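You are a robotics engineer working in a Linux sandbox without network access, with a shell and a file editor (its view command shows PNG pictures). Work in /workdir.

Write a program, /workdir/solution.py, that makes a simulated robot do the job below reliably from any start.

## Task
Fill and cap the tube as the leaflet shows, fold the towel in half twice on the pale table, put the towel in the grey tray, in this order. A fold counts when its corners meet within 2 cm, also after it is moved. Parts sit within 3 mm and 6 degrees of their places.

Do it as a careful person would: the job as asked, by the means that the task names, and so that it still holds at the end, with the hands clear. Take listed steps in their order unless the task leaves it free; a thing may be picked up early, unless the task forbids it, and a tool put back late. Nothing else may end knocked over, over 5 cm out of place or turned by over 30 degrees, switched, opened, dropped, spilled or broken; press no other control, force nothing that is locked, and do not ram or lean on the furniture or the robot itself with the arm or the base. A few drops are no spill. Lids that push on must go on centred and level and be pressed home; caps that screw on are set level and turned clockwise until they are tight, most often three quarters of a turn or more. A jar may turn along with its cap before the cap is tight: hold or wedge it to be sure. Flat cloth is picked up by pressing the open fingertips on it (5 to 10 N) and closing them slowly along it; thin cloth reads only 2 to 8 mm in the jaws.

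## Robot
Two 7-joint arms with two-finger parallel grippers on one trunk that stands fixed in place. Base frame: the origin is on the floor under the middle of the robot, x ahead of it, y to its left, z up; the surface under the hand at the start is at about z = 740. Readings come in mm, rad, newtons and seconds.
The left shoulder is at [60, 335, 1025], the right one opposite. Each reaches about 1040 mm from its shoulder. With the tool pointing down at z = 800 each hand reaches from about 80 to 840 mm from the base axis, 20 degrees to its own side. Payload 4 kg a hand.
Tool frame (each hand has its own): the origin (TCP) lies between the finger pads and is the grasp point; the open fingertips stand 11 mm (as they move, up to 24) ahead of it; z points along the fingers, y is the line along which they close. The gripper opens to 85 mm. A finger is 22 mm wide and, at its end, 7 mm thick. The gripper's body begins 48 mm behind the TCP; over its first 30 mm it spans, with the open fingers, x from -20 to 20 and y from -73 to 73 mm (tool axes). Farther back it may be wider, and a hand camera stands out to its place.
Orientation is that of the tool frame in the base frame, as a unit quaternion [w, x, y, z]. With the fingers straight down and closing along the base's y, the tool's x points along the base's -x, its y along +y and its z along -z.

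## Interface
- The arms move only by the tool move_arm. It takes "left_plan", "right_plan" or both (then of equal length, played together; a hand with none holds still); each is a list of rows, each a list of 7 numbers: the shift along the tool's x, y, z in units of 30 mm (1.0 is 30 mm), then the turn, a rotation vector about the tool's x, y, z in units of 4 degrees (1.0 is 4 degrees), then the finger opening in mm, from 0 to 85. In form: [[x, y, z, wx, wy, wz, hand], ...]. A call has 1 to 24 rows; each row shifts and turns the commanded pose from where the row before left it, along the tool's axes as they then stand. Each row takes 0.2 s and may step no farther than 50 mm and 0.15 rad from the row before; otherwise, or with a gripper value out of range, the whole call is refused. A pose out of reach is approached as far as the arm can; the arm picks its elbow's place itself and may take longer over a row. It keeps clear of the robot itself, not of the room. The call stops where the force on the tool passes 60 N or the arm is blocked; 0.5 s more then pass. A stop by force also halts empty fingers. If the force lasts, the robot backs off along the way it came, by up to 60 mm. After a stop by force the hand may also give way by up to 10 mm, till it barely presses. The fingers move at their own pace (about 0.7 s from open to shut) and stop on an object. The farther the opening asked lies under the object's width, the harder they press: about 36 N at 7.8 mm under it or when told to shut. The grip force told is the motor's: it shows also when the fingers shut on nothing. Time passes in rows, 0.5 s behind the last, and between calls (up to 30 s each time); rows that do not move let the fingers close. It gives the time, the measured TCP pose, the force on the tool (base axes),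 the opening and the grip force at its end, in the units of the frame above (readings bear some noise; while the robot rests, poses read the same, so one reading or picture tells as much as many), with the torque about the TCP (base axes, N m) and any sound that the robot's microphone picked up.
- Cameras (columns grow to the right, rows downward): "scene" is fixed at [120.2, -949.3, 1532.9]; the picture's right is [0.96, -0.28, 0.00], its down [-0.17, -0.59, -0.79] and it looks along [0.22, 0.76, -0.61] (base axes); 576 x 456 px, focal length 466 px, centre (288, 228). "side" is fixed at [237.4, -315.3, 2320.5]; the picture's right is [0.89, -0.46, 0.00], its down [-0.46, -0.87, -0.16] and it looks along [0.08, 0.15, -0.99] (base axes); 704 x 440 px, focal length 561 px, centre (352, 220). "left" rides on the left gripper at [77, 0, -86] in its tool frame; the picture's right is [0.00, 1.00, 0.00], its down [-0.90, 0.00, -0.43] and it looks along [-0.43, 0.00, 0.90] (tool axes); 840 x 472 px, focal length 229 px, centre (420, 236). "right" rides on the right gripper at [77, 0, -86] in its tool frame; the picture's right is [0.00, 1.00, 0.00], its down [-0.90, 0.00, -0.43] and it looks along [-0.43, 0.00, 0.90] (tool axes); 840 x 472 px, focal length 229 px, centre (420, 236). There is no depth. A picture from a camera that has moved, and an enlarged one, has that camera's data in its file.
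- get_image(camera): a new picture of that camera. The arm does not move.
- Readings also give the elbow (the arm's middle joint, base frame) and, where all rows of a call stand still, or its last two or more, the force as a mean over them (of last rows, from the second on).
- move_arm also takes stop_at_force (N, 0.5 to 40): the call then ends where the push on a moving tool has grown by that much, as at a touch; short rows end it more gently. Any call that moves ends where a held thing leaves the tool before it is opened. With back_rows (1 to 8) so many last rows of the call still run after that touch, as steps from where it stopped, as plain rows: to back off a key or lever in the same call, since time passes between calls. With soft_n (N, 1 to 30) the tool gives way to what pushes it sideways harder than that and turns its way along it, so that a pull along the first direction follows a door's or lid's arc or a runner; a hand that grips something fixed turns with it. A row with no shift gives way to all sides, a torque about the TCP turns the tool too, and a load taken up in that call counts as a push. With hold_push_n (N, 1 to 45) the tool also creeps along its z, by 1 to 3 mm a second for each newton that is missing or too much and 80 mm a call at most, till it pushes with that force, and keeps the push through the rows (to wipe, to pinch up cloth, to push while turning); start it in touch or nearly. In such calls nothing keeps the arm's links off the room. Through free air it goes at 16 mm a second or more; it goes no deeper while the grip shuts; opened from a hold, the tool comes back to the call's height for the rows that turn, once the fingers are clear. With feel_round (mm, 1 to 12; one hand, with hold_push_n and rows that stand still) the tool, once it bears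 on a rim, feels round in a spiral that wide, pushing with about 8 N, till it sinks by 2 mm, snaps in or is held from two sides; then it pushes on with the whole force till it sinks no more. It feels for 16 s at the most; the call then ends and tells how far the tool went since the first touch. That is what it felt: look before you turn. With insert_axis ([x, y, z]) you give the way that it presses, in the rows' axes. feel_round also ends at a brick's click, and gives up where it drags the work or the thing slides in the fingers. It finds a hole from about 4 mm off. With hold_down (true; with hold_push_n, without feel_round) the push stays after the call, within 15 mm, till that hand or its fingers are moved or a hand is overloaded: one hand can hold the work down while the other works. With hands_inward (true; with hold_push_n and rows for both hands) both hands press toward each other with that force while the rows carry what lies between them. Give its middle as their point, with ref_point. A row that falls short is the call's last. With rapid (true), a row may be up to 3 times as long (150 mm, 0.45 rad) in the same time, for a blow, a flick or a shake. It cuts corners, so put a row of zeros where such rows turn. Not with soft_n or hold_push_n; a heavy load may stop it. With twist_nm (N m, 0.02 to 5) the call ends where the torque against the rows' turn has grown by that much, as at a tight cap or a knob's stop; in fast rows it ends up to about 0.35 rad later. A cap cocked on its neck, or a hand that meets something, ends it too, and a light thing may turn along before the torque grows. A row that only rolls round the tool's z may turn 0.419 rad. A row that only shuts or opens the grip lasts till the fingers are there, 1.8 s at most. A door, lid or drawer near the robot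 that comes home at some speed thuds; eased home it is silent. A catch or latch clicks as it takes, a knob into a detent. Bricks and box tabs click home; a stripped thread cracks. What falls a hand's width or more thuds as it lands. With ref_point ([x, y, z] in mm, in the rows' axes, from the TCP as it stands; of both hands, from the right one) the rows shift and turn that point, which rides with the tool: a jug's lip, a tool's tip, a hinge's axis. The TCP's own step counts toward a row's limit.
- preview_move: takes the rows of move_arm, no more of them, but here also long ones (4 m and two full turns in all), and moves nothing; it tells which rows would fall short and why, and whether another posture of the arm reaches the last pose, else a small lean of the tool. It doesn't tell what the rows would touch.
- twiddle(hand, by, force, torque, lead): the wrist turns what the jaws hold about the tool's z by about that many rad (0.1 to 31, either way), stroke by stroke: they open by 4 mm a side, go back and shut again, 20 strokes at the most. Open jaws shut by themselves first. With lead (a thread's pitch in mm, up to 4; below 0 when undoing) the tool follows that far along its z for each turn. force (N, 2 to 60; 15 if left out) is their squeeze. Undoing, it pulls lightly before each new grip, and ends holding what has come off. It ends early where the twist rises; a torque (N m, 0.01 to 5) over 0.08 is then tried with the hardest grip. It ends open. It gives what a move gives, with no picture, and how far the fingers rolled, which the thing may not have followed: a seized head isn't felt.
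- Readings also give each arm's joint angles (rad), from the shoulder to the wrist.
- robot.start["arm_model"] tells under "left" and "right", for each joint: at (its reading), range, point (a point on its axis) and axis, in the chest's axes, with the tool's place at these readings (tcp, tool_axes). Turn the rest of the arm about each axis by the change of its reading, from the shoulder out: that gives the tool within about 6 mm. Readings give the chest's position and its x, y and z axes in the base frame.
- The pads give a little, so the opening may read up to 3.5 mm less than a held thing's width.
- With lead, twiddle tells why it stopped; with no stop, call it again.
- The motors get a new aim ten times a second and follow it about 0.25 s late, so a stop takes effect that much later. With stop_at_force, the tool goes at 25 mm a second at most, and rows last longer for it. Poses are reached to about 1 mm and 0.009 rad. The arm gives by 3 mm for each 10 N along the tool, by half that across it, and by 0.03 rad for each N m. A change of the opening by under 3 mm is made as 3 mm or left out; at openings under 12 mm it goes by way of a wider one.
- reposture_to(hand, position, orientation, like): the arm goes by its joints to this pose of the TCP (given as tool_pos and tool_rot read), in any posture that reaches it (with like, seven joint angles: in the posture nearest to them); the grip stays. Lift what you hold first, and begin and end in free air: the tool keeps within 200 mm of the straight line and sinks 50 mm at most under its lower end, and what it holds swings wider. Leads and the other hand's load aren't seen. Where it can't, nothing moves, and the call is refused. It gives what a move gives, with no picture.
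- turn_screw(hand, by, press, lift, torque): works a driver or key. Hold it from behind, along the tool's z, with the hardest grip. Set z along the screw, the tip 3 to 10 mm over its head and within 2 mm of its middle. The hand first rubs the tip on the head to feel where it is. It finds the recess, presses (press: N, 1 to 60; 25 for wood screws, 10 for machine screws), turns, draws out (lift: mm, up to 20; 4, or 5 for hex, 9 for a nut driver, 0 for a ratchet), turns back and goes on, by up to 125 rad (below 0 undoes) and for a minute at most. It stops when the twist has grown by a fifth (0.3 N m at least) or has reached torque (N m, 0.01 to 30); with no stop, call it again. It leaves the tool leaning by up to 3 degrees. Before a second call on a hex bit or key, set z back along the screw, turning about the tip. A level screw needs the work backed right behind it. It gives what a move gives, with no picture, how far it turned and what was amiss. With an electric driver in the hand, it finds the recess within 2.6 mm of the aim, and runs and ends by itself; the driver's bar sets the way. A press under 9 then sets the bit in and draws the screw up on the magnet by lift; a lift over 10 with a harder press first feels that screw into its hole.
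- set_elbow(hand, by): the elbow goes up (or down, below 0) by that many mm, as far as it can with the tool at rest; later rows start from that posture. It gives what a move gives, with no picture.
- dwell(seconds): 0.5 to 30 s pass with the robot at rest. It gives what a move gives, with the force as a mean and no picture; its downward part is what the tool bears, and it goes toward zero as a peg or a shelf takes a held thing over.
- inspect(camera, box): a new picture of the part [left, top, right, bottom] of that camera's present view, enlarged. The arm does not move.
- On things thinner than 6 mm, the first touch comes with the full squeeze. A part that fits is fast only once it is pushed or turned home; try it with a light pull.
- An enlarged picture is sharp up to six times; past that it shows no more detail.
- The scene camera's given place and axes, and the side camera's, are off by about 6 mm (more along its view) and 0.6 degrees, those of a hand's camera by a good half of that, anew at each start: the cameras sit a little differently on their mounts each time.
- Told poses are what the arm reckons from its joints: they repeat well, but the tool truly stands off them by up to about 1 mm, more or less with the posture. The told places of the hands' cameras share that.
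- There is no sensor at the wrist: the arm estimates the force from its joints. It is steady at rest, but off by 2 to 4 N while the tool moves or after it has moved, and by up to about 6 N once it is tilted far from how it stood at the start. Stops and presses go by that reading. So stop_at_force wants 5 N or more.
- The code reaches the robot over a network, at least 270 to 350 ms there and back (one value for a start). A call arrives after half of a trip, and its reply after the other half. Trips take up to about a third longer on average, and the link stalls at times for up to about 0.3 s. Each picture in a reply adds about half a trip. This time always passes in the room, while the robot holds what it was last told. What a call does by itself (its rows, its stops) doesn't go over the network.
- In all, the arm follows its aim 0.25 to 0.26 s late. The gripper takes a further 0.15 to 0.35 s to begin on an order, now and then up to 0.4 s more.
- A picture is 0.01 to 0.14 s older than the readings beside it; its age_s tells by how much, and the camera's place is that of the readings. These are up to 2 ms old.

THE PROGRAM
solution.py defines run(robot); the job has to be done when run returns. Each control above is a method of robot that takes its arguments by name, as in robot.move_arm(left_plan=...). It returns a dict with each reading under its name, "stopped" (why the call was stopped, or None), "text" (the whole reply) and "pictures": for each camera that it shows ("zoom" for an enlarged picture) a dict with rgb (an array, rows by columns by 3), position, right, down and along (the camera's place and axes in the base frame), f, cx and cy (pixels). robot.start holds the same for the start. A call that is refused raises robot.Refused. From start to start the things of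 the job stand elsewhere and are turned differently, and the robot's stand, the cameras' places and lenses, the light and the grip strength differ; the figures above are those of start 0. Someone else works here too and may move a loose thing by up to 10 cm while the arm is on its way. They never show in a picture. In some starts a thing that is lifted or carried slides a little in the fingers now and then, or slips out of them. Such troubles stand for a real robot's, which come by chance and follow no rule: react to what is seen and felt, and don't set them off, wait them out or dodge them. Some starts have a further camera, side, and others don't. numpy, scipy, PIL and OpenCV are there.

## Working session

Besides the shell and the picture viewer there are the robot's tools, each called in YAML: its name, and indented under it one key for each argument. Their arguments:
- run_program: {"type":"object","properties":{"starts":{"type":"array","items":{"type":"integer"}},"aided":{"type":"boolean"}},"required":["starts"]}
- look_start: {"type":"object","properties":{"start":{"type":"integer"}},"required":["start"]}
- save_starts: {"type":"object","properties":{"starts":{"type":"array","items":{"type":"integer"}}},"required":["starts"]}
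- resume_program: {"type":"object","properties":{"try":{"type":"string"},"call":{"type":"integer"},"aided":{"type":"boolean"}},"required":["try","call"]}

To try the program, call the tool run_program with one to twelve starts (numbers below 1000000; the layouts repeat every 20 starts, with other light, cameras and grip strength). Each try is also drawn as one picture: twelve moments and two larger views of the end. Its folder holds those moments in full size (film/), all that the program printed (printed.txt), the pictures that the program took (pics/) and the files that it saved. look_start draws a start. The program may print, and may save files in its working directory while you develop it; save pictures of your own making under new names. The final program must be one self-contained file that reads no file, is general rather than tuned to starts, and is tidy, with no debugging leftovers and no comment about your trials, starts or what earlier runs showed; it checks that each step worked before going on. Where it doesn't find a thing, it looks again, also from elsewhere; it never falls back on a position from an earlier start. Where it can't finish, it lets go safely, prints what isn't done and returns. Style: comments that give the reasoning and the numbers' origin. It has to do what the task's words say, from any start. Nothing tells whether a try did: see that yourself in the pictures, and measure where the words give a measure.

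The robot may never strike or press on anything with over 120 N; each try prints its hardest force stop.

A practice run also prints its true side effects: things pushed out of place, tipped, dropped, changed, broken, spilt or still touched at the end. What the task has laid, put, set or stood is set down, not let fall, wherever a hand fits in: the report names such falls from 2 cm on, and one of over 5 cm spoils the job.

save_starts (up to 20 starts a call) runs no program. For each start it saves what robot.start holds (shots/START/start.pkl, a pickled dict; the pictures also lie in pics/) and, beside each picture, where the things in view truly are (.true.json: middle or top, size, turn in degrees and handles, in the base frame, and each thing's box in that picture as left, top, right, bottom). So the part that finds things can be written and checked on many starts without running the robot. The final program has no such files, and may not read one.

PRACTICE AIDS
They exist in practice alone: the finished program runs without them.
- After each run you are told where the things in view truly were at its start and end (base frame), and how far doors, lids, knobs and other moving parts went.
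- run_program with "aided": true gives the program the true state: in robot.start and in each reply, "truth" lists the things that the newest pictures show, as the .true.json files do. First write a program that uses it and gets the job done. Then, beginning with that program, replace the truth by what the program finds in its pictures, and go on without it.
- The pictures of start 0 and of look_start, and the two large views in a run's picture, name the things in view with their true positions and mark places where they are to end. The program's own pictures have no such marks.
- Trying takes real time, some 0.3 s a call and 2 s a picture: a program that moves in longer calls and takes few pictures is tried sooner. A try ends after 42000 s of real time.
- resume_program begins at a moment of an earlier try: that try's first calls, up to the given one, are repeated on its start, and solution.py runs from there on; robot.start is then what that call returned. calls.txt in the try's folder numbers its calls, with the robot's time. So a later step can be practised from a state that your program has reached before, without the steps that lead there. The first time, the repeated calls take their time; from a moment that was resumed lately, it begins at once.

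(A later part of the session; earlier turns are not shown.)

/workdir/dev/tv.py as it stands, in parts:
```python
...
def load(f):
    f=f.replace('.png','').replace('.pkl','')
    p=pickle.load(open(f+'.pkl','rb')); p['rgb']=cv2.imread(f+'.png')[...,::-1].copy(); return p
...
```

View /workdir/view/f1.png

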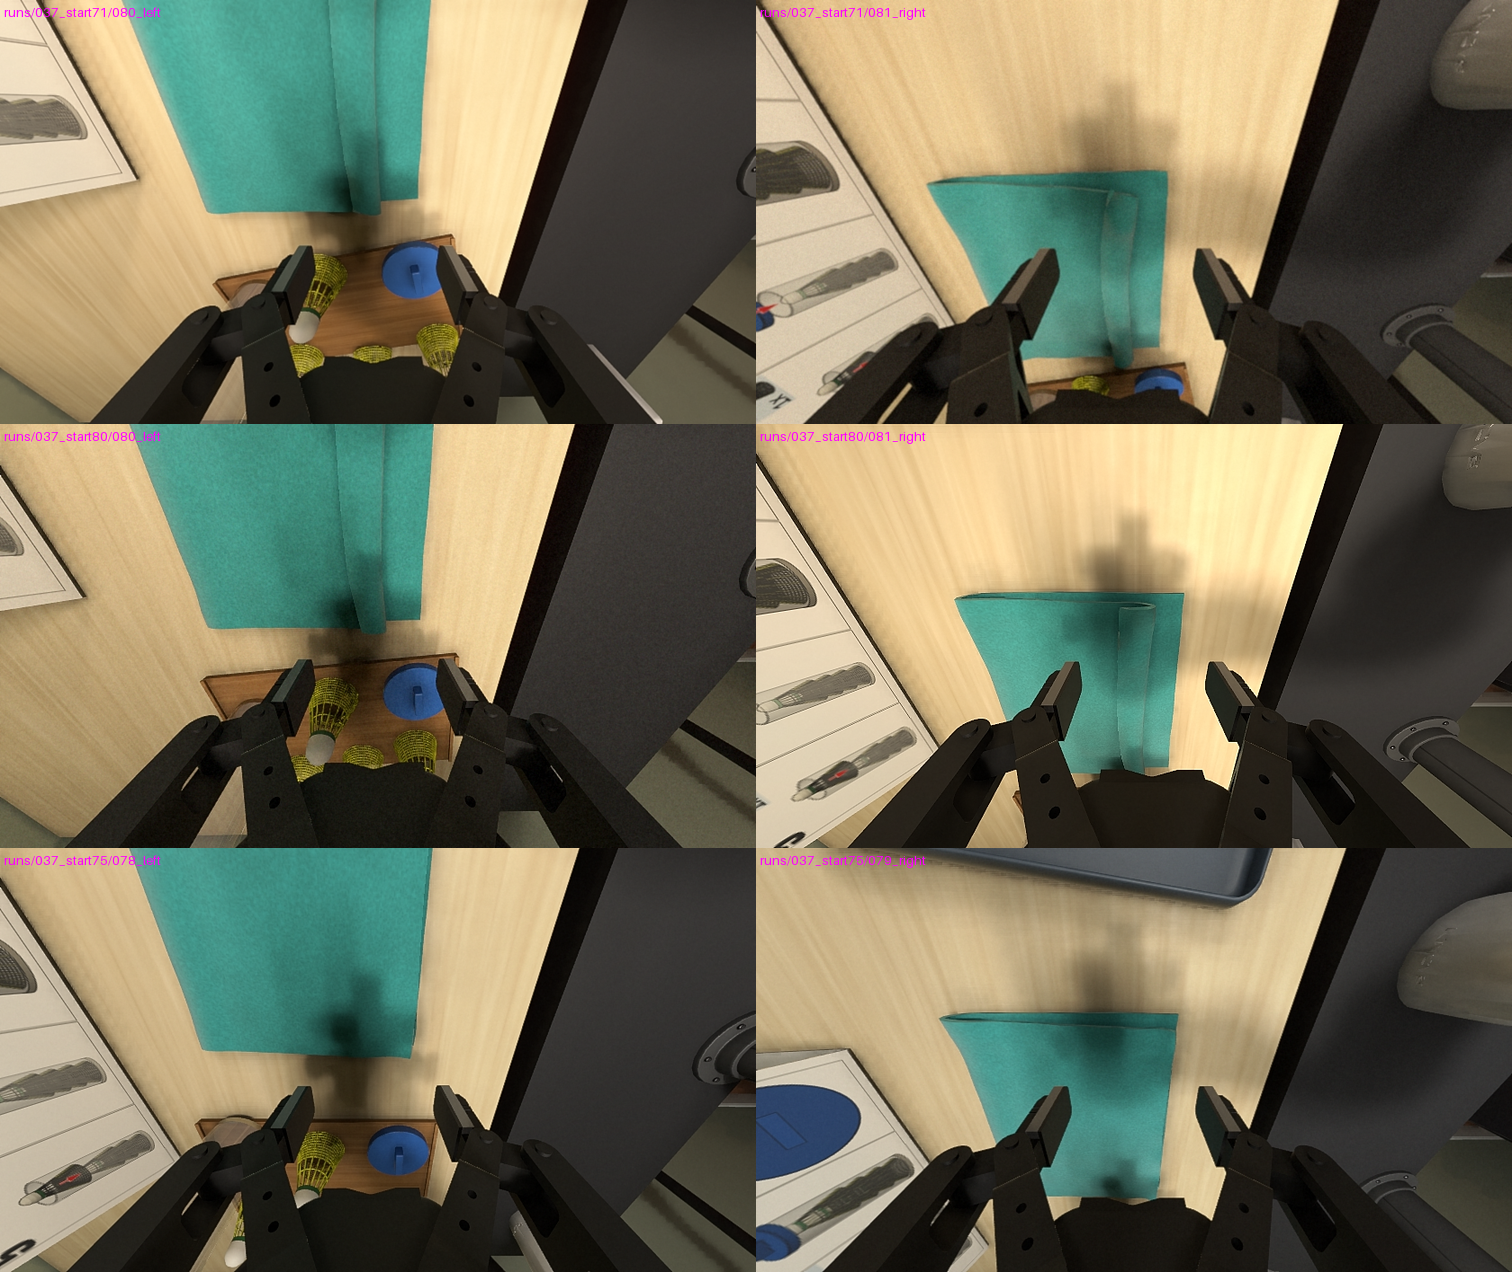

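```bash
cd /workdir; cat > dev/layers.py <<'E'
"""usage: layers.py run...   per-layer corner offsets (relative to the bottom layer) after fold 2 and moves"""
import sys,re,glob,numpy as np
for run in sys.argv[1:]:
  for d in sorted(glob.glob(f'/workdir/runs/{run}_start*')):
    order=None
    for l in open(d+'/log.txt'):
        m=re.search(r'@(FOLD1|FOLD2|MOVED \w+|TRAY|edge)\b.*?\| ((?:-?\d+,-?\d+,-?\d+ ?){4})',l)
        if not m: continue
        C=np.array([[int(v) for v in c.split(',')] for c in m.group(2).split()],float)
        if m.group(1)=='FOLD1':
            left=np.argsort(-C[:,1])[:2]; right=np.argsort(-C[:,1])[2:]
            L1,L2=left[np.argsort(C[left,2])]; L4,L3=right[np.argsort(C[right,2])]; order=[L1,L2,L3,L4]
            print(d[-11:],'FOLD1 left',(C[L2]-C[L1])[:2],'right',(C[L3]-C[L4])[:2],'width low %.0f top %.0f'%(np.linalg.norm((C[L1]-C[L4])[:2]),np.linalg.norm((C[L2]-C[L3])[:2])))
        elif order and m.group(1)!='edge':
            R=(C[order]-C[order[0]])
            print('    %-12s'%m.group(1),'x',R[1:,0].astype(int),'y',R[1:,1].astype(int),'z',C[order,2].astype(int),'MAX %.0f'%max(np.linalg.norm((p-q)[:2]) for p in C for q in C))
E
python dev/layers.py 036 037
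```

```text
036_start60 FOLD1 left [10.  8.] right [ 2. 19.] width low 279 top 268
036_start62 FOLD1 left [ 9. 13.] right [ 2. 16.] width low 274 top 270
036_start64 FOLD1 left [17.  9.] right [10. 20.] width low 277 top 266
    FOLD2        x [18  7 -2] y [12 12  7] z [ 0  5  9 19] MAX 22
    TRAY         x [15  5 -6] y [17 12  3] z [ 4  9 13 15] MAX 25
036_start65 FOLD1 left [ 8. 13.] right [ 5. 21.] width low 278 top 270
    FOLD2        x [ 9 -3 -7] y [12  7  7] z [ 0  4  5 19] MAX 17
    TRAY         x [-114 -128 -142] y [15  7 -4] z [3 4 4 8] MAX 142
036_start67 FOLD1 left [61.  7.] right [70. 12.] width low 278 top 273
036_start68 FOLD1 left [ 8. 12.] right [ 4. 15.] width low 276 top 273
    FOLD2        x [ 9 -1 -6] y [11 12  4] z [ 0  5 11 20] MAX 17
    TRAY         x [-141 -155 -158] y [19 15  4] z [ 4  4  8 13] MAX 158
036_start69 FOLD1 left [ 8. 14.] right [ 0. 20.] width low 274 top 268
    FOLD2        x [7 3 6] y [13 14 10] z [ 0  2 10 27] MAX 15
    TRAY         x [ 6 11 13] y [17 19 16] z [ 4  4 13 23] MAX 22
036_start70 FOLD1 left [5. 8.] right [ 0. 18.] width low 274 top 264
    FOLD2        x [ 6 -2 -1] y [ 8 12  8] z [ 0  0 10 25] MAX 12
036_start72 FOLD1 left [4. 9.] right [ 8. 26.] width low 277 top 260
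    FOLD2        x [ 4  4 -5] y [ 9 10  4] z [ 0  5 11 22] MAX 11
    TRAY         x [ 4  8 -7] y [10 10  1] z [ 4  7 13 21] MAX 17
037_start71 FOLD1 left [68.  0.] right [51.  9.] width low 272 top 264
037_start74 FOLD1 left [3. 7.] right [-2. 14.] width low 277 top 270
    FOLD2        x [4 3 4] y [  8   5 -11] z [ 0  5 11 23] MAX 19
    MOVED taco   x [-13 -16 -17] y [ -2  -1 -16] z [ 0  2 10 25] MAX 23
    MOVED ridge  x [  3 -19 -20] y [ 7  7 -8] z [ 0  2  9 21] MAX 27
    MOVED lean   x [ 10 -19 -24] y [ 6  6 -9] z [ 0  1  0 17] MAX 37
    MOVED far    x [-21 -23 -23] y [61 65 50] z [ 0  0  5 11] MAX 69
037_start75 FOLD1 left [ 4. 10.] right [ 3. 14.] width low 276 top 272
    FOLD2        x [ 3  4 -1] y [ 9 12 -4] z [ 0  5 11 23] MAX 17
    MOVED taco   x [ -6  -2 -16] y [11 17  0] z [ 0 12 15 18] MAX 22
    MOVED ridge  x [-19 -27 -45] y [21 27 10] z [0 0 0 1] MAX 46
    MOVED lean   x [ -8 -22 -32] y [  8   7 -13] z [1 3 0 0] MAX 35
    MOVED far    x [-12 -26 -27] y [46 47 39] z [0 0 1 9] MAX 54
037_start77 FOLD1 left [7. 8.] right [ 0. 17.] width low 279 top 270
    FOLD2        x [6 2 0] y [ 9 10  0] z [ 0  6 11 23] MAX 11
    MOVED lean   x [8 2 3] y [10  7 -1] z [ 0  5 10 18] MAX 13
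    MOVED taco   x [  0  -7 -14] y [14 12  2] z [ 0 13 17 23] MAX 18
    MOVED ridge  x [ -4 -12 -18] y [ 9  7 -4] z [ 0  4  4 13] MAX 19
    MOVED far    x [-12 -69 -75] y [67 95 90] z [-1  0  0  6] MAX 117
037_start78 FOLD1 left [5. 9.] right [ 2. 16.] width low 277 top 270
    FOLD2        x [2 4 2] y [ 9 11 -2] z [ 0  4 10 23] MAX 13
    MOVED taco   x [ 2 -2 -7] y [13 14 -4] z [ 0  9 26 33] MAX 19
    MOVED far    x [  1 -23 -38] y [120 144 162] z [ 0  0  0 11] MAX 166
037_start80 FOLD1 left [61.  5.] right [63. 11.] width low 276 top 270
    FOLD2        x [  5 116   7] y [  4 -49  -7] z [ 0  8 10 12] MAX 126
    MOVED taco   x [-17  99 -13] y [  2 -52  -8] z [ 3 22 30 30] MAX 128
037_start81 FOLD1 left [5. 7.] right [ 7. 18.] width low 278 top 267
    FOLD2        x [ 4 12  5] y [ 6 14 -3] z [ 0  8  7 22] MAX 18
    MOVED lean   x [ 6 10 14] y [10 17  6] z [ 0  5  6 19] MAX 20
    MOVED taco   x [-5 -1 -5] y [10 17  1] z [ 0  9 13 23] MAX 17
    MOVED ridge  x [-13 -23 -33] y [10 14 -4] z [ 0  9  9 16] MAX 33
    MOVED far    x [-105 -116 -123] y [64 66 54] z [ 0  1 17 21] MAX 134
037_start82 FOLD1 left [6. 5.] right [ 0. 14.] width low 277 top 268
    FOLD2        x [4 1 2] y [  5   6 -11] z [ 0  5 11 23] MAX 17
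    MOVED taco   x [ -9  -4 -19] y [ 7 11 -5] z [ 0 11 14 17] MAX 22
    MOVED ridge  x [-45 -43 -63] y [14 18  3] z [0 2 9 9] MAX 63
037_start88 FOLD1 left [54.  7.] right [62. 15.] width low 280 top 272
```

```bash
cd /workdir; sed -n '/def first_fold/,/def put_in_tray/p' dev/g_towel_v036.py | grep -v "^\s*note\|^\s*#" | tail -62; for s in 64 65 68 69 70 72; do grep -A12 -E "@FOLD1" runs/036_start$s/log.txt | grep -E "@pinched|@lifted|@down|@FOLD2" | cut -c1-170; done
```

```text
        left, right = (self.arms.pose(hand).p[:2] for hand in HANDS)
        start, way = (left + right) / 2, heading(left - right) % 360
        self.both([poses((start + share * (aim[0] + 80 * AHEAD - start), toward(way + share * (90 - way))), 0, 120 + 260 * share)
                   for share in np.linspace(0, 1, 6)], 30)
        for _ in range(3):
            self.both([poses(aim, 80, 380), poses(aim, -30, free + 16, -6)], 25)
            self.rest()
            self.both([poses(aim, 0, free, -6), poses(aim, 60, free - 18, -6), poses(aim, half + 30, half - 28)], 22)
            hem = self.lower_hem(*aim)
            if hem:
                break
        else:
            raise Amiss("the lower hem did not land flat")
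        self.both([poses(hem, half - 5, half - 35, shift=3), poses(hem, 96, 70, shift=10)], 15)
        hem = self.lower_hem(*hem) or hem
        self.both([poses(hem, 60, 32, shift=12), poses(hem, 37, 18, shift=12)], 15)
        self.let_go(HANDS, 75)
        if DEV: [self.arms.look(hand) for hand in HANDS]

    def folded(self, outline, size):
        """The corners of an outline that is a rectangle of this size; otherwise the fold has failed."""
        rough = outline.corners
        corners = [outline.corner_at(rough[i], unit(rough[i - 1] - rough[i]), unit(rough[i - 3] - rough[i])) for i in range(4)]
        if any(corner is None for corner in corners):
            raise Amiss("the folded towel has no straight edges")
        sides = np.linalg.norm(corners - np.roll(corners, -1, 0), axis=1)
        if abs(sides - [*size, *size]).max() > 22:
            raise Amiss("the towel does not lie folded edge on edge")
        return np.array(corners)

    def second_fold(self):
        """Takes both ends of the right edge over to the left one."""
        corners = self.folded(self.overlook(CLOTH + 2, 30), (222, 284))
        held, lying = corners[[2, 3]], corners[[1, 0]]  # near, far
        opening, bite, inset = 53, 43, INSET + 3
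        free, half = SHORT - 40, SHORT / 2 - 13  # the bend takes up 26 mm
        span = length(held[1] - held[0]) - 2 * inset - 3

        def poses(edge, back, height, lean=0):
            ahead = unit(edge[1] - edge[0])
            return [tips_at(edge[0] + along * ahead - back * left_of(ahead), height, heading(ahead) + turned, lean * left_of(ahead))
                    for along, turned in ((inset, 0), (inset + span, -180))]

        grips = dict(zip(HANDS, poses(held, opening / 2 - bite, 0, 4)))
        self.reach_over(grips, opening)
        if DEV: [self.arms.look(hand) for hand in HANDS]
        if not self.pinch(grips, opening, 2, 8, least=4.9):
            raise Amiss("both layers of the edge could not be taken")
        self.both([poses(held, -45, 45), poses(held, half - free + 5, free - half + 3)], 15)
        for way in (((half + 5, free - half), (95, 70)), ((65, 42), (41, 32))):
            ahead = unit(lying[1] - lying[0])
            seen = [Outline(self.arms.look(hand), CLOTH + 4, spot).corner_at(spot, side * ahead, -left_of(ahead))
                    for hand, spot, side in zip(HANDS, lying, (1, -1))]
            if any(corner is None for corner in seen):
                raise Amiss("the lower edge is not where it was")
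            lying = np.array(seen)
            self.both([poses(lying, *point) for point in way], 15)
        self.let_go(HANDS, 70)
        if DEV: [self.arms.look(hand) for hand in HANDS]

    def put_in_tray(self):
#239 t419 @pinched left right | 325,-220,19 330,30,4 313,20,0 317,-222,1 | l 337,-222,3 w7.2/14 r 515,-219,1 w13.3/22
#240 t420 @lifted left right | 323,-219,46 333,29,4 315,19,0 315,-221,29 | l 335,-220,31 w7.2/14 r 515,-221,33 w13.0/23
#247 t430 @down | 321,-4,45 333,34,5 315,22,0 312,-7,27 | l 332,-5,29 w7.2/14 r 510,-16,28 w13.0/23
#249 t435 @FOLD2 | 322,34,9 333,34,5 315,22,0 313,29,19 MAX 22
#259 t459 @pinched right | 319,26,40 326,29,32 315,18,4 316,20,42 | r 335,-20,7 w17.6/22
#260 t460 @lifted right | 319,26,66 328,30,58 316,17,32 316,21,68 | r 332,-23,36 w16.6/20
#249 t436 @pinched left right | 307,47,10 312,-204,22 308,-209,2 298,34,0 | l 329,-206,3 w8.3/23 r 508,-197,3 w7.7/16
#250 t438 @lifted left right | 307,43,10 312,-203,51 307,-207,31 298,30,0 | l 329,-205,31 w6.7/18 r 508,-200,31 w7.7/16
#257 t448 @down | 308,58,11 295,17,49 290,13,29 298,46,0 | l 312,14,29 w6.7/18 r 492,-1,29 w7.7/16
#259 t452 @FOLD2 | 307,58,4 295,53,5 291,53,19 298,46,0 MAX 17
#270 t479 @pinched right | 298,56,24 296,47,45 305,46,60 279,45,0 | r 313,0,11 w9.9/23
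#271 t480 @lifted right | 303,55,43 296,47,68 303,47,78 275,48,0 | r 310,-1,35 w9.6/20
#230 t410 @pinched left right | 308,70,10 317,-179,29 311,-184,1 299,58,0 | l 334,-181,3 w10.8/24 r 513,-173,2 w9.6/29
#231 t411 @lifted left right | 304,56,10 316,-180,59 310,-183,31 296,45,0 | l 333,-181,33 w7.2/14 r 512,-175,32 w9.1/29
#238 t421 @down | 304,68,10 295,29,56 289,25,28 295,57,0 | l 312,26,30 w7.2/14 r 490,15,28 w8.4/27
#240 t425 @FOLD2 | 304,68,5 294,69,11 289,61,20 295,57,0 MAX 17
#250 t448 @pinched right | 300,53,24 298,54,39 302,54,52 290,39,16 | r 314,9,7 w16.3/26
#251 t449 @lifted right | 300,54,54 298,54,67 299,53,79 269,55,0 | r 311,7,35 w15.6/25
#243 t412 @pinched left right | 330,-195,18 332,57,6 324,44,0 334,-197,0 | l 346,-197,3 w6.9/24 r 534,-186,2 w7.1/22
#244 t413 @lifted left right | 329,-194,47 333,56,6 325,42,0 333,-196,29 | l 345,-196,31 w6.4/22 r 533,-188,32 w7.1/21
#251 t423 @down | 329,18,45 333,56,4 325,43,0 332,15,28 | l 344,16,29 w6.4/22 r 531,12,29 w7.1/21
#253 t427 @FOLD2 | 328,57,10 332,56,2 325,43,0 331,53,27 MAX 15
#263 t452 @pinched right | 330,48,35 324,50,16 332,40,3 336,52,42 | r 350,4,8 w17.9/27
#264 t454 @lifted right | 328,46,62 322,48,42 331,37,29 334,49,70 | r 346,1,35 w14.5/28
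#239 t416 @pinched left right | 314,-246,19 327,1,2 321,-6,0 316,-249,1 | l 332,-248,3 w6.7/29 r 518,-249,1 w12.2/39
#240 t418 @lifted left right | 313,-246,49 328,-2,2 322,-9,0 315,-247,31 | l 332,-248,32 w6.4/28 r 516,-250,29 w11.5/37
#247 t427 @down | 319,-33,45 330,3,0 324,-5,0 321,-37,27 | l 337,-36,29 w6.4/28 r 521,-50,30 w11.2/37
#249 t431 @FOLD2 | 322,7,10 330,3,0 324,-5,0 323,3,25 MAX 12
#305 t558 @pinched left right | 303,8,12 311,-239,17 305,-243,1 299,-1,0 | l 325,-242,2 w6.8/22 r 507,-237,1 w11.2/27
#306 t560 @lifted left right | 305,5,12 310,-239,47 304,-243,31 300,-4,0 | l 324,-242,32 w6.5/22 r 505,-240,30 w8.8/28
#313 t569 @down | 305,12,9 302,-26,44 296,-30,29 301,3,0 | l 316,-29,30 w6.5/22 r 497,-42,29 w8.5/29
#315 t573 @FOLD2 | 305,12,5 305,13,11 296,7,22 301,3,0 MAX 11
#325 t599 @pinched right | 300,10,25 303,10,31 307,8,36 297,1,6 | r 317,-42,6 w16.7/28
#326 t600 @lifted right | 299,9,54 302,9,60 306,7,65 294,-1,35 | r 314,-44,36 w16.0/28
```

```bash
cd /workdir; for s in 74 75 77 78 81 82; do echo == $s; grep -A16 -E "@FOLD1" runs/037_start$s/log.txt | grep -E "@pinched|@lifted|@down|@FOLD2|@edge|corners" | cut -c1-190; done
```

```text
== 74
#96 t211 corners [483.6  52.6] [255.8  49.5] [ 255.4 -230.5] [ 488.6 -229.5] sides [227.9 280.  233.2 282.1] box [285.9 234.3] fill 96.2 creases 0 0
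#100 t221 @edge [ 259.2 -230.2] [ 486.2 -227.8] | 261,54,6 259,-216,10 261,-230,0 258,47,0
#104 t238 @pinched left right | 260,32,5 263,-215,33 265,-214,3 257,25,0 | l 278,-215,3 w6.3/27 r 466,-210,3 w10.8/39
#105 t240 @lifted left right | 266,30,5 261,-214,59 263,-213,30 263,23,0 | l 277,-214,30 w6.3/26 r 466,-210,34 w9.6/35
#108 t242 @edge [263.6  24.2] [489.4  27.6] | 266,30,5 260,-128,135 263,-130,106 263,23,0
#111 t246 @edge [263.2  22.4] [489.4  25.6] | 266,30,5 267,-74,97 269,-76,67 263,23,0
#112 t249 @down | 268,33,5 266,-27,59 269,-29,30 265,25,0 | l 282,-27,29 w6.3/26 r 470,-25,29 w9.6/34
#114 t253 @FOLD2 | 268,33,5 267,30,11 268,14,23 264,25,0 MAX 19
#117 t262 corners [490.1  20.8] [266.8  32.2] [ 260.4 -113.3] [ 483.6 -114.6] sides [223.6 145.6 223.2 135.6] box [228.8 144.6] fill 94.8 creases 243 95
#124 t276 @pinched right | 273,29,19 275,27,31 282,11,46 276,32,4 | r 288,10,-3 w8.4/43
#129 t293 @down | 274,28,25 276,27,37 283,10,53 276,30,6 | l 402,258,304 w70.8/0 r 289,9,4 w8.4/44
#134 t302 corners [456.6 -19.8] [267.4  30.5] [240.4 -78.2] [ 473.7 -146.7] sides [195.8 112.  243.2 128. ] box [236.9 131.7] fill 82.6 creases 0 0
== 75
#83 t190 corners [529.7   3.2] [306.   11.2] [ 305.8 -277.8] [ 531.2 -275.8] sides [223.9 289.  225.4 279. ] box [288.7 227. ] fill 97.0 creases 0 0
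#87 t201 @edge [ 303.2 -277.4] [ 531.4 -274.6] | 310,9,15 307,-263,12 304,-277,0 306,-1,0
#93 t227 @pinched left right | 309,-14,12 309,-261,32 307,-262,3 306,-23,0 | l 321,-262,5 w6.9/22 r 512,-257,1 w13.2/35
#94 t228 @lifted left right | 309,-16,12 308,-259,59 305,-260,30 305,-25,0 | l 320,-260,32 w6.9/22 r 510,-257,33 w12.9/34
#97 t231 @edge [303.6  -8.5] [532.5 -14.3] | 309,-16,12 309,-176,134 306,-179,105 305,-25,0
#100 t235 @edge [303.1 -10.9] [532.1 -15. ] | 309,-16,12 306,-105,94 303,-108,65 306,-25,0
#101 t239 @down | 310,-11,8 308,-61,56 305,-64,28 307,-20,0 | l 320,-62,29 w6.9/22 r 509,-65,30 w12.9/34
#103 t242 @FOLD2 | 309,-11,5 310,-8,11 305,-24,23 306,-20,0 MAX 17
#106 t252 corners [530.8 -23.7] [307.2  -9.7] [ 301.6 -155.3] [ 525.4 -154.7] sides [224.  145.8 223.8 131.1] box [228.9 144.7] fill 93.5 creases 386 44
#113 t268 @pinched right | 315,-16,22 317,-11,21 313,-21,19 317,-17,6 | r 329,-32,-2 w10.9/35
#118 t284 @down | 315,-18,29 316,-13,28 313,-23,26 317,-19,13 | l 401,259,303 w70.0/0 r 329,-34,5 w10.9/36
#123 t293 corners [515.1 -41.3] [316.5 -23.7] [ 295.6 -118.1] [ 520.6 -184.1] sides [199.4  96.6 234.4 142.9] box [231.6 138.3] fill 82.5 creases 0 0
== 77
#86 t203 corners [525.2 111.6] [303.3 117. ] [ 306.8 -168.9] [ 531.1 -163.4] sides [222.  285.9 224.4 275. ] box [286. 226.] fill 96.4 creases 0 0
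#90 t213 @edge [ 309.4 -170. ] [ 532.  -163.4] | 308,115,13 307,-155,11 307,-172,0 301,107,0
#93 t224 @pinched left right | 309,93,13 310,-152,29 309,-155,2 302,84,0 | l 328,-154,1 w8.1/25 r 512,-147,1 w12.6/34
#94 t226 @lifted left right | 307,89,12 310,-151,58 308,-153,31 300,80,0 | l 328,-152,31 w6.7/20 r 511,-147,31 w11.1/29
#97 t228 @edge [304.5  97. ] [528.1  92.2] | 307,89,12 306,-67,134 305,-72,107 300,80,0
#100 t232 @edge [303.9  95.3] [528.6  92.1] | 307,89,12 303,1,94 301,-4,68 300,80,0
#101 t236 @down | 308,91,13 303,48,56 301,43,30 300,82,0 | l 320,45,29 w6.7/21 r 505,42,29 w11.1/29
#103 t239 @FOLD2 | 306,91,6 302,92,11 300,82,23 300,82,0 MAX 11
#106 t248 corners [522.8  88.4] [300.6  91.2] [301.4 -51.3] [524.1 -43.1] sides [222.2 142.5 222.9 131.4] box [225.5 141.4] fill 94.8 creases 240 36
#113 t264 @pinched right | 305,88,30 304,86,35 328,78,67 306,78,3 | r 323,39,5 w17.8/32
#114 t266 @lifted right | 305,87,54 302,86,59 325,76,93 306,76,29 | r 320,36,32 w13.7/39
#117 t278 @down | 306,87,37 304,85,43 334,76,74 304,75,13 | l 401,260,303 w70.7/0 r 323,36,15 w13.3/38
#122 t287 corners [493.4  90. ] [273.4  88. ] [273.5 -50.2] [496.5 -43. ] sides [220.  138.2 223.2 133. ] box [224.3 138.6] fill 96.5 creases 0 0
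== 78
#126 t301 corners [529.4  23.3] [303.8  26.3] [ 306.2 -255.2] [ 532.4 -255.2] sides [225.7 281.5 226.2 278.5] box [287.2 229.5] fill 95.9 creases 0 0
#130 t310 @edge [ 304.8 -254. ] [ 532. -254.] | 312,30,12 307,-240,15 305,-256,0 307,21,0
#133 t320 @pinched left right | 309,8,11 309,-237,30 309,-239,0 305,0,0 | l 323,-238,1 w7.2/26 r 513,-236,1 w12.4/30
#134 t321 @lifted left right | 309,6,11 308,-236,58 308,-237,29 305,-3,0 | l 322,-237,29 w6.8/24 r 511,-237,30 w12.0/29
#137 t324 @edge [305.8   8.9] [531.7   8.4] | 309,6,10 309,-152,135 308,-156,105 305,-3,0
#140 t328 @edge [305.1   7.8] [531.1   6.9] | 309,6,10 311,-88,96 310,-92,67 305,-3,0
#141 t331 @down | 310,8,10 309,-41,59 309,-44,30 306,-1,0 | l 323,-42,30 w6.8/24 r 512,-43,28 w12.4/29
#143 t335 @FOLD2 | 308,8,4 310,10,10 308,-3,23 306,-1,0 MAX 13
#146 t344 corners [ 5.317e+02 -1.000e-01] [306.3   8.7] [ 302.1 -136.2] [ 527.3 -132.5] sides [225.6 145.  225.3 132.5] box [228.9 144.2] fill 94.1 creases 394 30
#153 t357 @pinched right | 314,5,12 315,3,22 319,-6,42 315,-1,1 | r 328,-13,-3 w8.8/33
#158 t373 @down | 313,1,25 314,2,32 322,-9,51 314,-2,7 | l 402,259,304 w70.0/0 r 327,-14,7 w8.0/31
#163 t382 corners [512.7 -14.5] [313.    6.1] [ 294.7 -111.2] [ 526.  -157.6] sides [200.8 118.7 236.  143.8] box [231.9 142.5] fill 85.8 creases 0 0
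== 81
#108 t239 corners [524.7  41.8] [303.5  45.2] [ 313.  -237.4] [ 532.9 -232.8] sides [221.2 282.7 219.9 274.8] box [285.6 222. ] fill 96.8 creases 0 0
#112 t249 @edge [ 310.3 -239.9] [ 533.9 -231.7] | 304,43,15 315,-224,14 308,-242,0 299,36,0
#116 t266 @pinched left right | 303,19,13 317,-227,32 311,-226,3 299,12,0 | l 329,-226,3 w6.0/43 r 514,-213,1 w12.0/40
#117 t267 @lifted left right | 303,19,13 316,-224,57 310,-224,28 299,12,0 | l 328,-223,28 w6.0/43 r 512,-214,31 w11.2/36
#120 t270 @edge [304.6  24.9] [528.6  26.4] | 303,19,13 312,-139,136 307,-141,107 299,12,0
#123 t275 @edge [303.6  21.8] [527.2  27. ] | 303,19,13 311,-74,96 305,-76,67 299,12,0
#124 t278 @down | 305,21,14 312,-28,58 306,-30,30 299,15,0 | l 323,-27,29 w6.0/43 r 507,-24,29 w11.2/37
#126 t282 @FOLD2 | 303,21,8 311,29,7 304,12,22 299,15,0 MAX 18
#129 t290 corners [528.1  17.7] [309.   27.6] [ 301.7 -116.8] [ 526.2 -110.6] sides [219.3 144.6 224.6 128.3] box [225.3 143.2] fill 93.3 creases 96 0
#136 t306 @pinched right | 306,10,32 326,25,55 324,7,68 316,10,6 | r 329,-27,8 w14.4/43
#137 t308 @lifted right | 304,12,54 322,24,78 317,6,91 313,9,31 | r 324,-29,33 w13.7/40
#140 t319 @down | 306,11,39 331,24,59 326,5,73 311,8,13 | l 400,260,302 w70.5/0 r 327,-30,15 w13.3/38
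#145 t327 corners [497.3  19.8] [287.5  24.4] [ 276.5 -111.4] [ 498.7 -115.6] sides [209.9 136.3 222.2 135.4] box [221.  139.9] fill 95.0 creases 721 507
== 82
#89 t213 corners [515.8  18.9] [293.   16.1] [ 296.1 -258.1] [ 521.5 -254.9] sides [222.8 274.3 225.5 273.8] box [279.1 228. ] fill 96.0 creases 0 0
#93 t223 @edge [ 299.6 -257.9] [ 521.6 -255.4] | 303,24,12 297,-244,15 297,-258,0 297,19,0
#96 t233 @pinched left right | 296,1,11 300,-243,34 300,-243,1 292,-4,0 | l 318,-244,2 w6.4/31 r 502,-237,3 w11.3/40
#97 t235 @lifted left right | 303,-1,11 299,-242,63 300,-241,31 298,-6,0 | l 317,-242,31 w6.4/30 r 500,-238,35 w9.6/33
#100 t238 @edge [300.6  -6.2] [519.5  -8.3] | 303,-1,11 298,-156,138 299,-159,106 298,-6,0
#103 t242 @edge [301.4  -5.5] [520.5  -9.6] | 303,-1,11 299,-103,100 300,-106,68 298,-6,0
#104 t245 @down | 304,1,11 300,-54,61 301,-57,29 299,-4,0 | l 319,-55,29 w6.4/30 r 502,-60,29 w9.6/34
#106 t248 @FOLD2 | 303,1,5 300,2,11 301,-15,23 299,-4,0 MAX 17
#109 t257 corners [518.4 -13. ] [299.4  -2.4] [ 294.2 -141.3] [ 515.5 -144.2] sides [219.3 139.  221.3 131.2] box [223.8 139. ] fill 95.8 creases 337 169
#116 t272 @pinched right | 304,-4,19 309,-2,20 304,-11,16 306,-5,6 | r 321,-24,-3 w11.9/43
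#121 t289 @down | 303,-3,27 308,-1,28 303,-10,25 305,-4,14 | l 400,259,302 w70.8/0 r 320,-23,6 w11.9/42
#126 t297 corners [501. -27.] [313.1  -2.1] [ 292.4 -106.3] [ 505.9 -171.3] sides [189.6 106.2 223.2 144.4] box [226.2 137.1] fill 82.4 creases 9 0
```

```bash
cd /workdir; cat > dev/tailstats.py <<'E'
import sys,re,glob,numpy as np
for run in sys.argv[1:]:
  for d in sorted(glob.glob(f'/workdir/runs/{run}_start*')):
    out=[]
    for l in open(d+'/log.txt'):
        m=re.search(r'@pinched right \| (.*?) \| r (\S+) w(\S+)',l)
        if m:
            C=np.array([[int(v) for v in c.split(',')] for c in m.group(1).split()],float); t=np.array([int(v) for v in m.group(2).split(',')])
            dd=np.linalg.norm(C[:,:2]-t[:2],axis=1); out.append('\n    P[c%d %.0f w%s]'%(dd.argmin(),dd.min(),m.group(3)))
        m=re.search(r'@tail (\S+)(.*)\| (.*)',l)
        if m:
            C=np.array([[int(v) for v in c.split(',')] for c in m.group(3).split()],float); a=C[:,2].argmax()
            tips=[(np.array([int(x),int(y)]),int(dd),int(aa)) for x,y,dd,aa in re.findall(r'<(-?\d+),(-?\d+) [^>]*> d(\d+) a(\d+)',m.group(2))]
            s=''
            for p,dd,aa in tips:
                e=np.linalg.norm(C[:,:2]-p,axis=1); k=e.argmin()
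                s+=' '+({3-a:'N',(a+2)%4:'D'}.get(k,'S') if e[k]<15 else 'f')+'%d/%d'%(dd,aa)
            out.append('(%.0f%s)'%(float(m.group(1)),s))
        m=re.search(r'@pinched left \| (.*?) \| l (\S+) w(\S+)',l)
        if m: out.append('L'+m.group(3))
        m=re.search(r'@taut (\S+)',l)
        if m: out.append('T'+m.group(1))
        if '@sheet' in l: out.append('sheet'+('+' if ' C>' in l else '-'))
        if '@laid' in l: out.append('LAID')
        if '@landed' in l: out.append('FOLDING'); break
    print(d[-11:],*out)
E
python dev/tailstats.py 033 034 035 036 037
```

```text
033_start43 
    P[c3 3 w3.2/24] (-70 f310/49 f310/26) (-250 f290/52 f290/23 f255/6 f194/12 N215/25) L4.8/24 T449.7 sheet- sheet- (-115) (-205 N211/0) L4.4/25 T384.8 sheet+ LAID FOLDING
033_start54 
    P[c3 21 w7.6/25] (-70 f294/18) (-250 N183/55 N183/25) L4.3/27 T389.2 sheet+ LAID FOLDING
034_start43 FOLDING
035_start54 FOLDING
036_start60 
    P[c3 14 w2.8/42] (-250 f205/4 N232/19 N232/59 f158/12) L2.8/41 T401.1 sheet- sheet- (-205 f247/58 f247/34 N213/3) L3.8/42 T370.6 sheet+ LAID FOLDING
036_start61 
    P[c3 17 w4.1/35] (-250 f265/28 N177/17) L4.1/36 T382.3 sheet+ LAID
036_start62 
    P[c3 13 w3.2/33] (-250 f245/51 f245/44 N202/3) L4.4/33 T375.4 sheet+ LAID FOLDING
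036_start64 
    P[c3 12 w3.6/23] (-250 N283/12 f297/39 f297/35) (-205 N264/4) L4.3/23 T411.3 sheet+ LAID FOLDING
036_start65 
    P[c3 16 w3.2/22] (-250 f199/5 N217/26) L13.4/23 (-205 f243/59 f243/36 N215/1) L4.8/22 T378.0 sheet+ LAID FOLDING
036_start66 
    P[c3 23 w4.5/24] (-250 N205/11 D289/48 D289/43) L4.5/25 
    P[c1 24 w4.5/24] (-250 D302/9) (-205 D336/51 D336/36) (-70 f205/5 f286/16 f286/57) L4.8/24 T355.7 sheet- sheet- (-160 f188/1 D348/15) (-290 D289/19) (-115 f314/50 f314/44 D267/13) L0.0/20 L0.0/19 L0.0/20
036_start67 
    P[c3 17 w4.4/22] (-250 f280/49 f280/48) (-205 f274/22) L6.3/17 (-70 f294/25 f289/14 N232/0) L4.4/23 T420.3 sheet- sheet+ LAID FOLDING
036_start68 
    P[c3 9 w3.1/28] (-250 f236/31 N217/6) L4.3/28 T378.3 sheet+ LAID FOLDING
036_start69 
    P[c3 21 w4.8/29] (-250 N159/24 f274/57 f274/30) L4.4/30 T413.0 sheet+ LAID FOLDING
036_start70 
    P[c3 28 w4.5/39] (-250 N226/18 D254/30) L3.8/39 T403.5 sheet+ LAID FOLDING
036_start72 
    P[c3 24 w4.4/28] (-250 f156/12) L5.1/28 T336.0 sheet- sheet- (-205 f194/8 N265/34 N265/50) L5.4/28 (-70) (-160 f263/3 N231/1) L0.3/2 L4.1/28 T374.9 sheet+ LAID FOLDING
036_start73 
    P[c3 21 w3.2/30] (-250 D249/0) L4.0/29 T451.7 (-205 f272/40 f272/52) L4.7/29 T426.7 sheet- sheet- (-70) (-160) (-290) (-115) 
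    P[c2 43 w8.3/28] (-250 f174/5) L4.7/29 T390.4 sheet- sheet- (-205) (-70 D264/25) L4.3/30 T449.5 (-160 D242/24 N164/17) L4.7/29 T386.4 sheet+
037_start63 
    P[c3 5 w2.8/33] (-250 D298/24) (-205 f180/15 f278/32 D256/1) (-70 f269/16) (-160 f267/31) (-290 D305/31 D305/58) (-115 f236/8 f227/11) 
    P[c2 67 w8.4/33] (-250 D223/49 D223/39 f173/11) (-205 D286/56 D286/26) (-70 f230/15) (-160 D265/28) (-290) (-115 f227/21 D216/0)
037_start71 
    P[c3 26 w3.9/42] (-250 N277/21 f264/13) L3.9/42 T423.3 sheet+ LAID FOLDING
037_start74 
    P[c3 18 w6.9/38] (-250 f223/41 N207/7) L3.9/43 T372.5 sheet+ LAID FOLDING
037_start75 
    P[c3 4 w8.9/32] (-250 f242/33 N221/11) L4.0/35 T395.9 sheet+ LAID FOLDING
037_start76 
    P[c3 21 w4.8/37] (-251 D271/53 D271/39) (-205 f230/6) (-70) (-160 f275/12 N243/1) L4.0/37 T395.2 sheet- sheet- (-290 f261/13 D258/14) (-115) 
    P[c1 70 w8.0/35] (-250) (-205) (-70) (-160) (-290) (-115)
037_start77 
    P[c3 21 w4.4/39] (-250 f251/54 f251/28 N218/6) L4.1/40 T363.2 sheet+ LAID FOLDING
037_start78 
    P[c3 21 w4.4/32] (-250 D247/40 D247/52) (-205 f261/26 N238/11) L11.2/32 (-70 f290/12) (-160 N219/0) (-290 f283/30 f283/47) (-115 N238/1) L4.4/32 T386.9 sheet+ LAID FOLDING
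037_start79 
    P[c3 21 w5.3/30] (-250 f262/13 D268/14) (-205 D219/7) (-70 D270/10) (-160 f136/11) (-290 f282/40 f282/42) (-115) 
    P[c2 80 w8.8/30] (-250) (-205) (-70) (-160) (-290) (-115)
037_start80 
    P[c3 15 w2.8/28] (-250 f205/14 N224/27) L4.4/29 T373.4 sheet+ LAID FOLDING
037_start81 
    P[c3 26 w4.4/44] (-250 f248/53 f248/34 N208/5) (-205 N174/1) L4.4/44 T362.1 sheet+ LAID FOLDING
037_start82 
    P[c3 9 w2.9/43] (-250 f251/20 N219/9) L4.1/43 T377.7 sheet- sheet+ LAID FOLDING
037_start88 
    P[c3 12 w2.8/43] (-250 f246/57 f246/47 N208/1) L4.0/43 T375.0 sheet+ LAID FOLDING
```

```bash
cd /workdir; for s in 74 75 77 78 80 81 82; do echo == $s; tail -7 runs/037_start$s/log.txt | grep -E "@pinched|@lifted|@tail|Error" | cut -c1-260; done; python - <<'E'
import json,glob
T=[]
for s in range(20):
    f=glob.glob(f'/workdir/shots/{s}/pics/*scene.true.json')
    if not f: continue
    d=json.load(open(f[0])); d=d if isinstance(d,list) else d.get('things',d)
    for t in d:
        if 'tray' in t['name']: T.append((s,t['name'],t.get('centre'),t.get('turn')))
for t in T: print(t)
E
```

```text
== 74
#189 t441 @pinched right | 255,25,0 253,28,5 254,15,12 271,-33,-1 | r 283,-3,10 w0.0/1
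#190 t442 @lifted right | 251,28,0 249,32,5 247,18,11 270,-34,-1 | r 282,-3,45 w0.0/1
#194 t459 @pinched right | 256,27,0 254,31,5 255,18,12 267,-31,-1 | r 283,-5,11 w0.3/1
#195 t460 @lifted right | 248,34,0 244,40,5 241,27,11 265,-31,0 | r 282,-5,45 w0.3/0
#200 t476 @tail <210,-114 a95 r228/84 C> <441,-125 a95 r115/159 C> <461,10 a79 r96/112 C> <240,38 a103 r148/142 C> | 248,34,0 244,40,5 241,27,11 265,-31,0
== 75
#179 t433 @pinched right | 317,-22,0 304,-20,3 305,-28,12 326,-66,-2 | r 342,-54,10 w0.0/28
#180 t434 @lifted right | 315,-21,0 302,-19,1 299,-28,9 325,-66,-1 | r 340,-55,42 w0.0/28
#185 t450 @pinched right | 321,-28,0 309,-27,5 314,-34,20 325,-67,-2 | r 341,-56,9 w0.0/29
#186 t451 @lifted right | 311,-18,0 299,-16,3 292,-20,8 323,-65,0 | r 340,-56,42 w0.0/28
#191 t466 @tail <293,-163 a96 r239/8> <513,-156 a94 r163/161 C> <517,-11 a79 r135/166 C> <287,-16 a94 r105/233 C> | 311,-18,0 299,-16,3 292,-20,8 323,-65,0
== 77
#178 t425 @pinched right | 358,75,-1 309,104,5 307,98,14 367,11,-1 | r 335,60,9 w0.0/32
#179 t426 @lifted right | 355,79,0 301,109,2 298,104,8 367,11,0 | r 335,59,42 w0.0/32
#183 t440 @pinched right | 358,77,-1 309,105,7 314,90,23 362,19,-1 | r 334,60,10 w3.7/40
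#184 t441 @lifted right | 360,80,0 303,113,3 315,89,21 362,19,0 | r 334,60,43 w3.7/39
#189 t456 @tail <291,-560 a70 r61/435> <336,-554 a117 r383/56> <507,-226 a126 r175/131> <377,-60 a68 r333/8> | 371,-96,0 439,-203,0 432,-309,212 407,-224,29
== 78
#186 t431 @pinched right | 366,-33,0 343,-9,-1 329,9,15 367,-154,0 | r 366,-26,13 w0.0/26
#187 t432 @lifted right | 366,-33,0 343,-9,0 327,10,10 367,-154,0 | r 367,-26,47 w0.0/26
#191 t440 @pinched right | 353,-17,-1 330,7,0 315,24,13 356,-140,0 | r 367,-26,11 w0.0/26
#192 t441 @lifted right | 352,-18,0 330,7,0 314,24,11 356,-141,0 | r 366,-26,45 w0.0/26
#197 t456 @tail <274,-163 a76 r242/203 C> <507,-133 a112 r134/188> <535,-16 a85 r238/108 C> <308,33 a83 r110/239 C> | 352,-18,0 330,7,0 314,24,11 356,-141,0
== 80
#130 t293 @pinched right | 299,48,26 414,-3,19 314,36,32 317,52,2 | r 361,2,23 w0.0/23
#131 t295 @lifted right | 296,50,10 415,-2,25 299,38,15 315,46,1 | r 360,2,55 w0.0/23
#135 t303 @pinched right | 305,47,30 412,0,17 325,33,36 319,52,3 | r 360,5,22 w7.2/22
#136 t304 @lifted right | 302,60,13 413,2,21 338,41,55 319,50,2 | r 360,4,56 w5.2/15
#141 t319 @tail <293,-608 a56 r60/101> <334,-601 a85 r8/38> <351,-571 a100 r73/8> <356,-561 a65 r316/77> <474,-171 a125 r86/176> <404,-132 a90 r138/88 C> <346,-253 a135 r8/139> <347,-310 a203 r8/8> <312,-517 a208 r102/8> | 402,-129,0 343,-305,4 442,-354,201 37
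== 81
#202 t466 @pinched right | 298,28,3 294,32,10 289,22,12 399,-23,0 | r 320,0,12 w0.0/30
#203 t467 @lifted right | 294,34,0 287,38,11 281,28,17 399,-23,0 | r 319,0,41 w0.0/30
#207 t477 @pinched right | 306,19,-1 301,23,3 295,12,2 394,-17,0 | r 320,0,9 w4.0/43
#208 t479 @lifted right | 296,41,0 286,41,21 301,9,21 394,-18,0 | r 318,-1,41 w3.6/43
#213 t495 @tail <316,-620 a30 r8/191> <444,-430 a343 r8/65> <493,-233 a119 r115/146> <408,-161 a89 r148/116 C> <326,-287 a130 r113/148> <354,-371 a61 r22/116> | 406,-160,0 347,-272,0 424,-380,237 388,-308,31
== 82
#149 t346 @pinched right | 313,-10,0 314,-5,5 304,-17,12 366,-18,-1 | r 349,-49,19 w0.0/35
#150 t348 @lifted right | 308,-10,0 307,-3,5 289,-20,7 367,-20,0 | r 349,-49,52 w0.0/35
#155 t363 @pinched right | 312,-12,0 310,-6,5 315,-18,15 365,-17,0 | r 349,-47,20 w4.9/43
#156 t364 @lifted right | 306,-15,0 316,-12,11 320,-18,52 366,-22,0 | r 348,-48,53 w4.9/43
#161 t380 @tail <232,-654 a74 r103/110 C> <329,-632 a122 r354/104> <447,-355 a69 r72/82> <327,-359 a155 r103/8> | 342,-326,52 432,-356,196 428,-361,234 345,-355,39
(0, 'grey tray', None, None)
(1, 'grey tray', None, None)
(2, 'grey tray', None, None)
(2, 'grey tray', [400.0, -482.0, 755.0], None)
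(3, 'grey tray', None, None)
(4, 'grey tray', None, None)
(5, 'grey tray', None, None)
(6, 'grey tray', None, None)
(6, 'grey tray', [380.0, -477.0, 755.0], None)
(7, 'grey tray', None, None)
(8, 'grey tray', None, None)
(9, 'grey tray', None, None)
(10, 'grey tray', None, None)
(11, 'grey tray', None, None)
(11, 'grey tray', [398.0, -515.0, 755.0], None)
(12, 'grey tray', None, None)
(13, 'grey tray', None, None)
(14, 'grey tray', None, None)
(15, 'grey tray', None, None)
(15, 'grey tray', [411.0, -484.0, 755.0], None)
(16, 'grey tray', None, None)
(16, 'grey tray', [381.0, -509.0, 755.0], None)
(17, 'grey tray', None, None)
(17, 'grey tray', [451.0, -383.0, 755.0], None)
(18, 'grey tray', None, None)
(19, 'grey tray', None, None)
```

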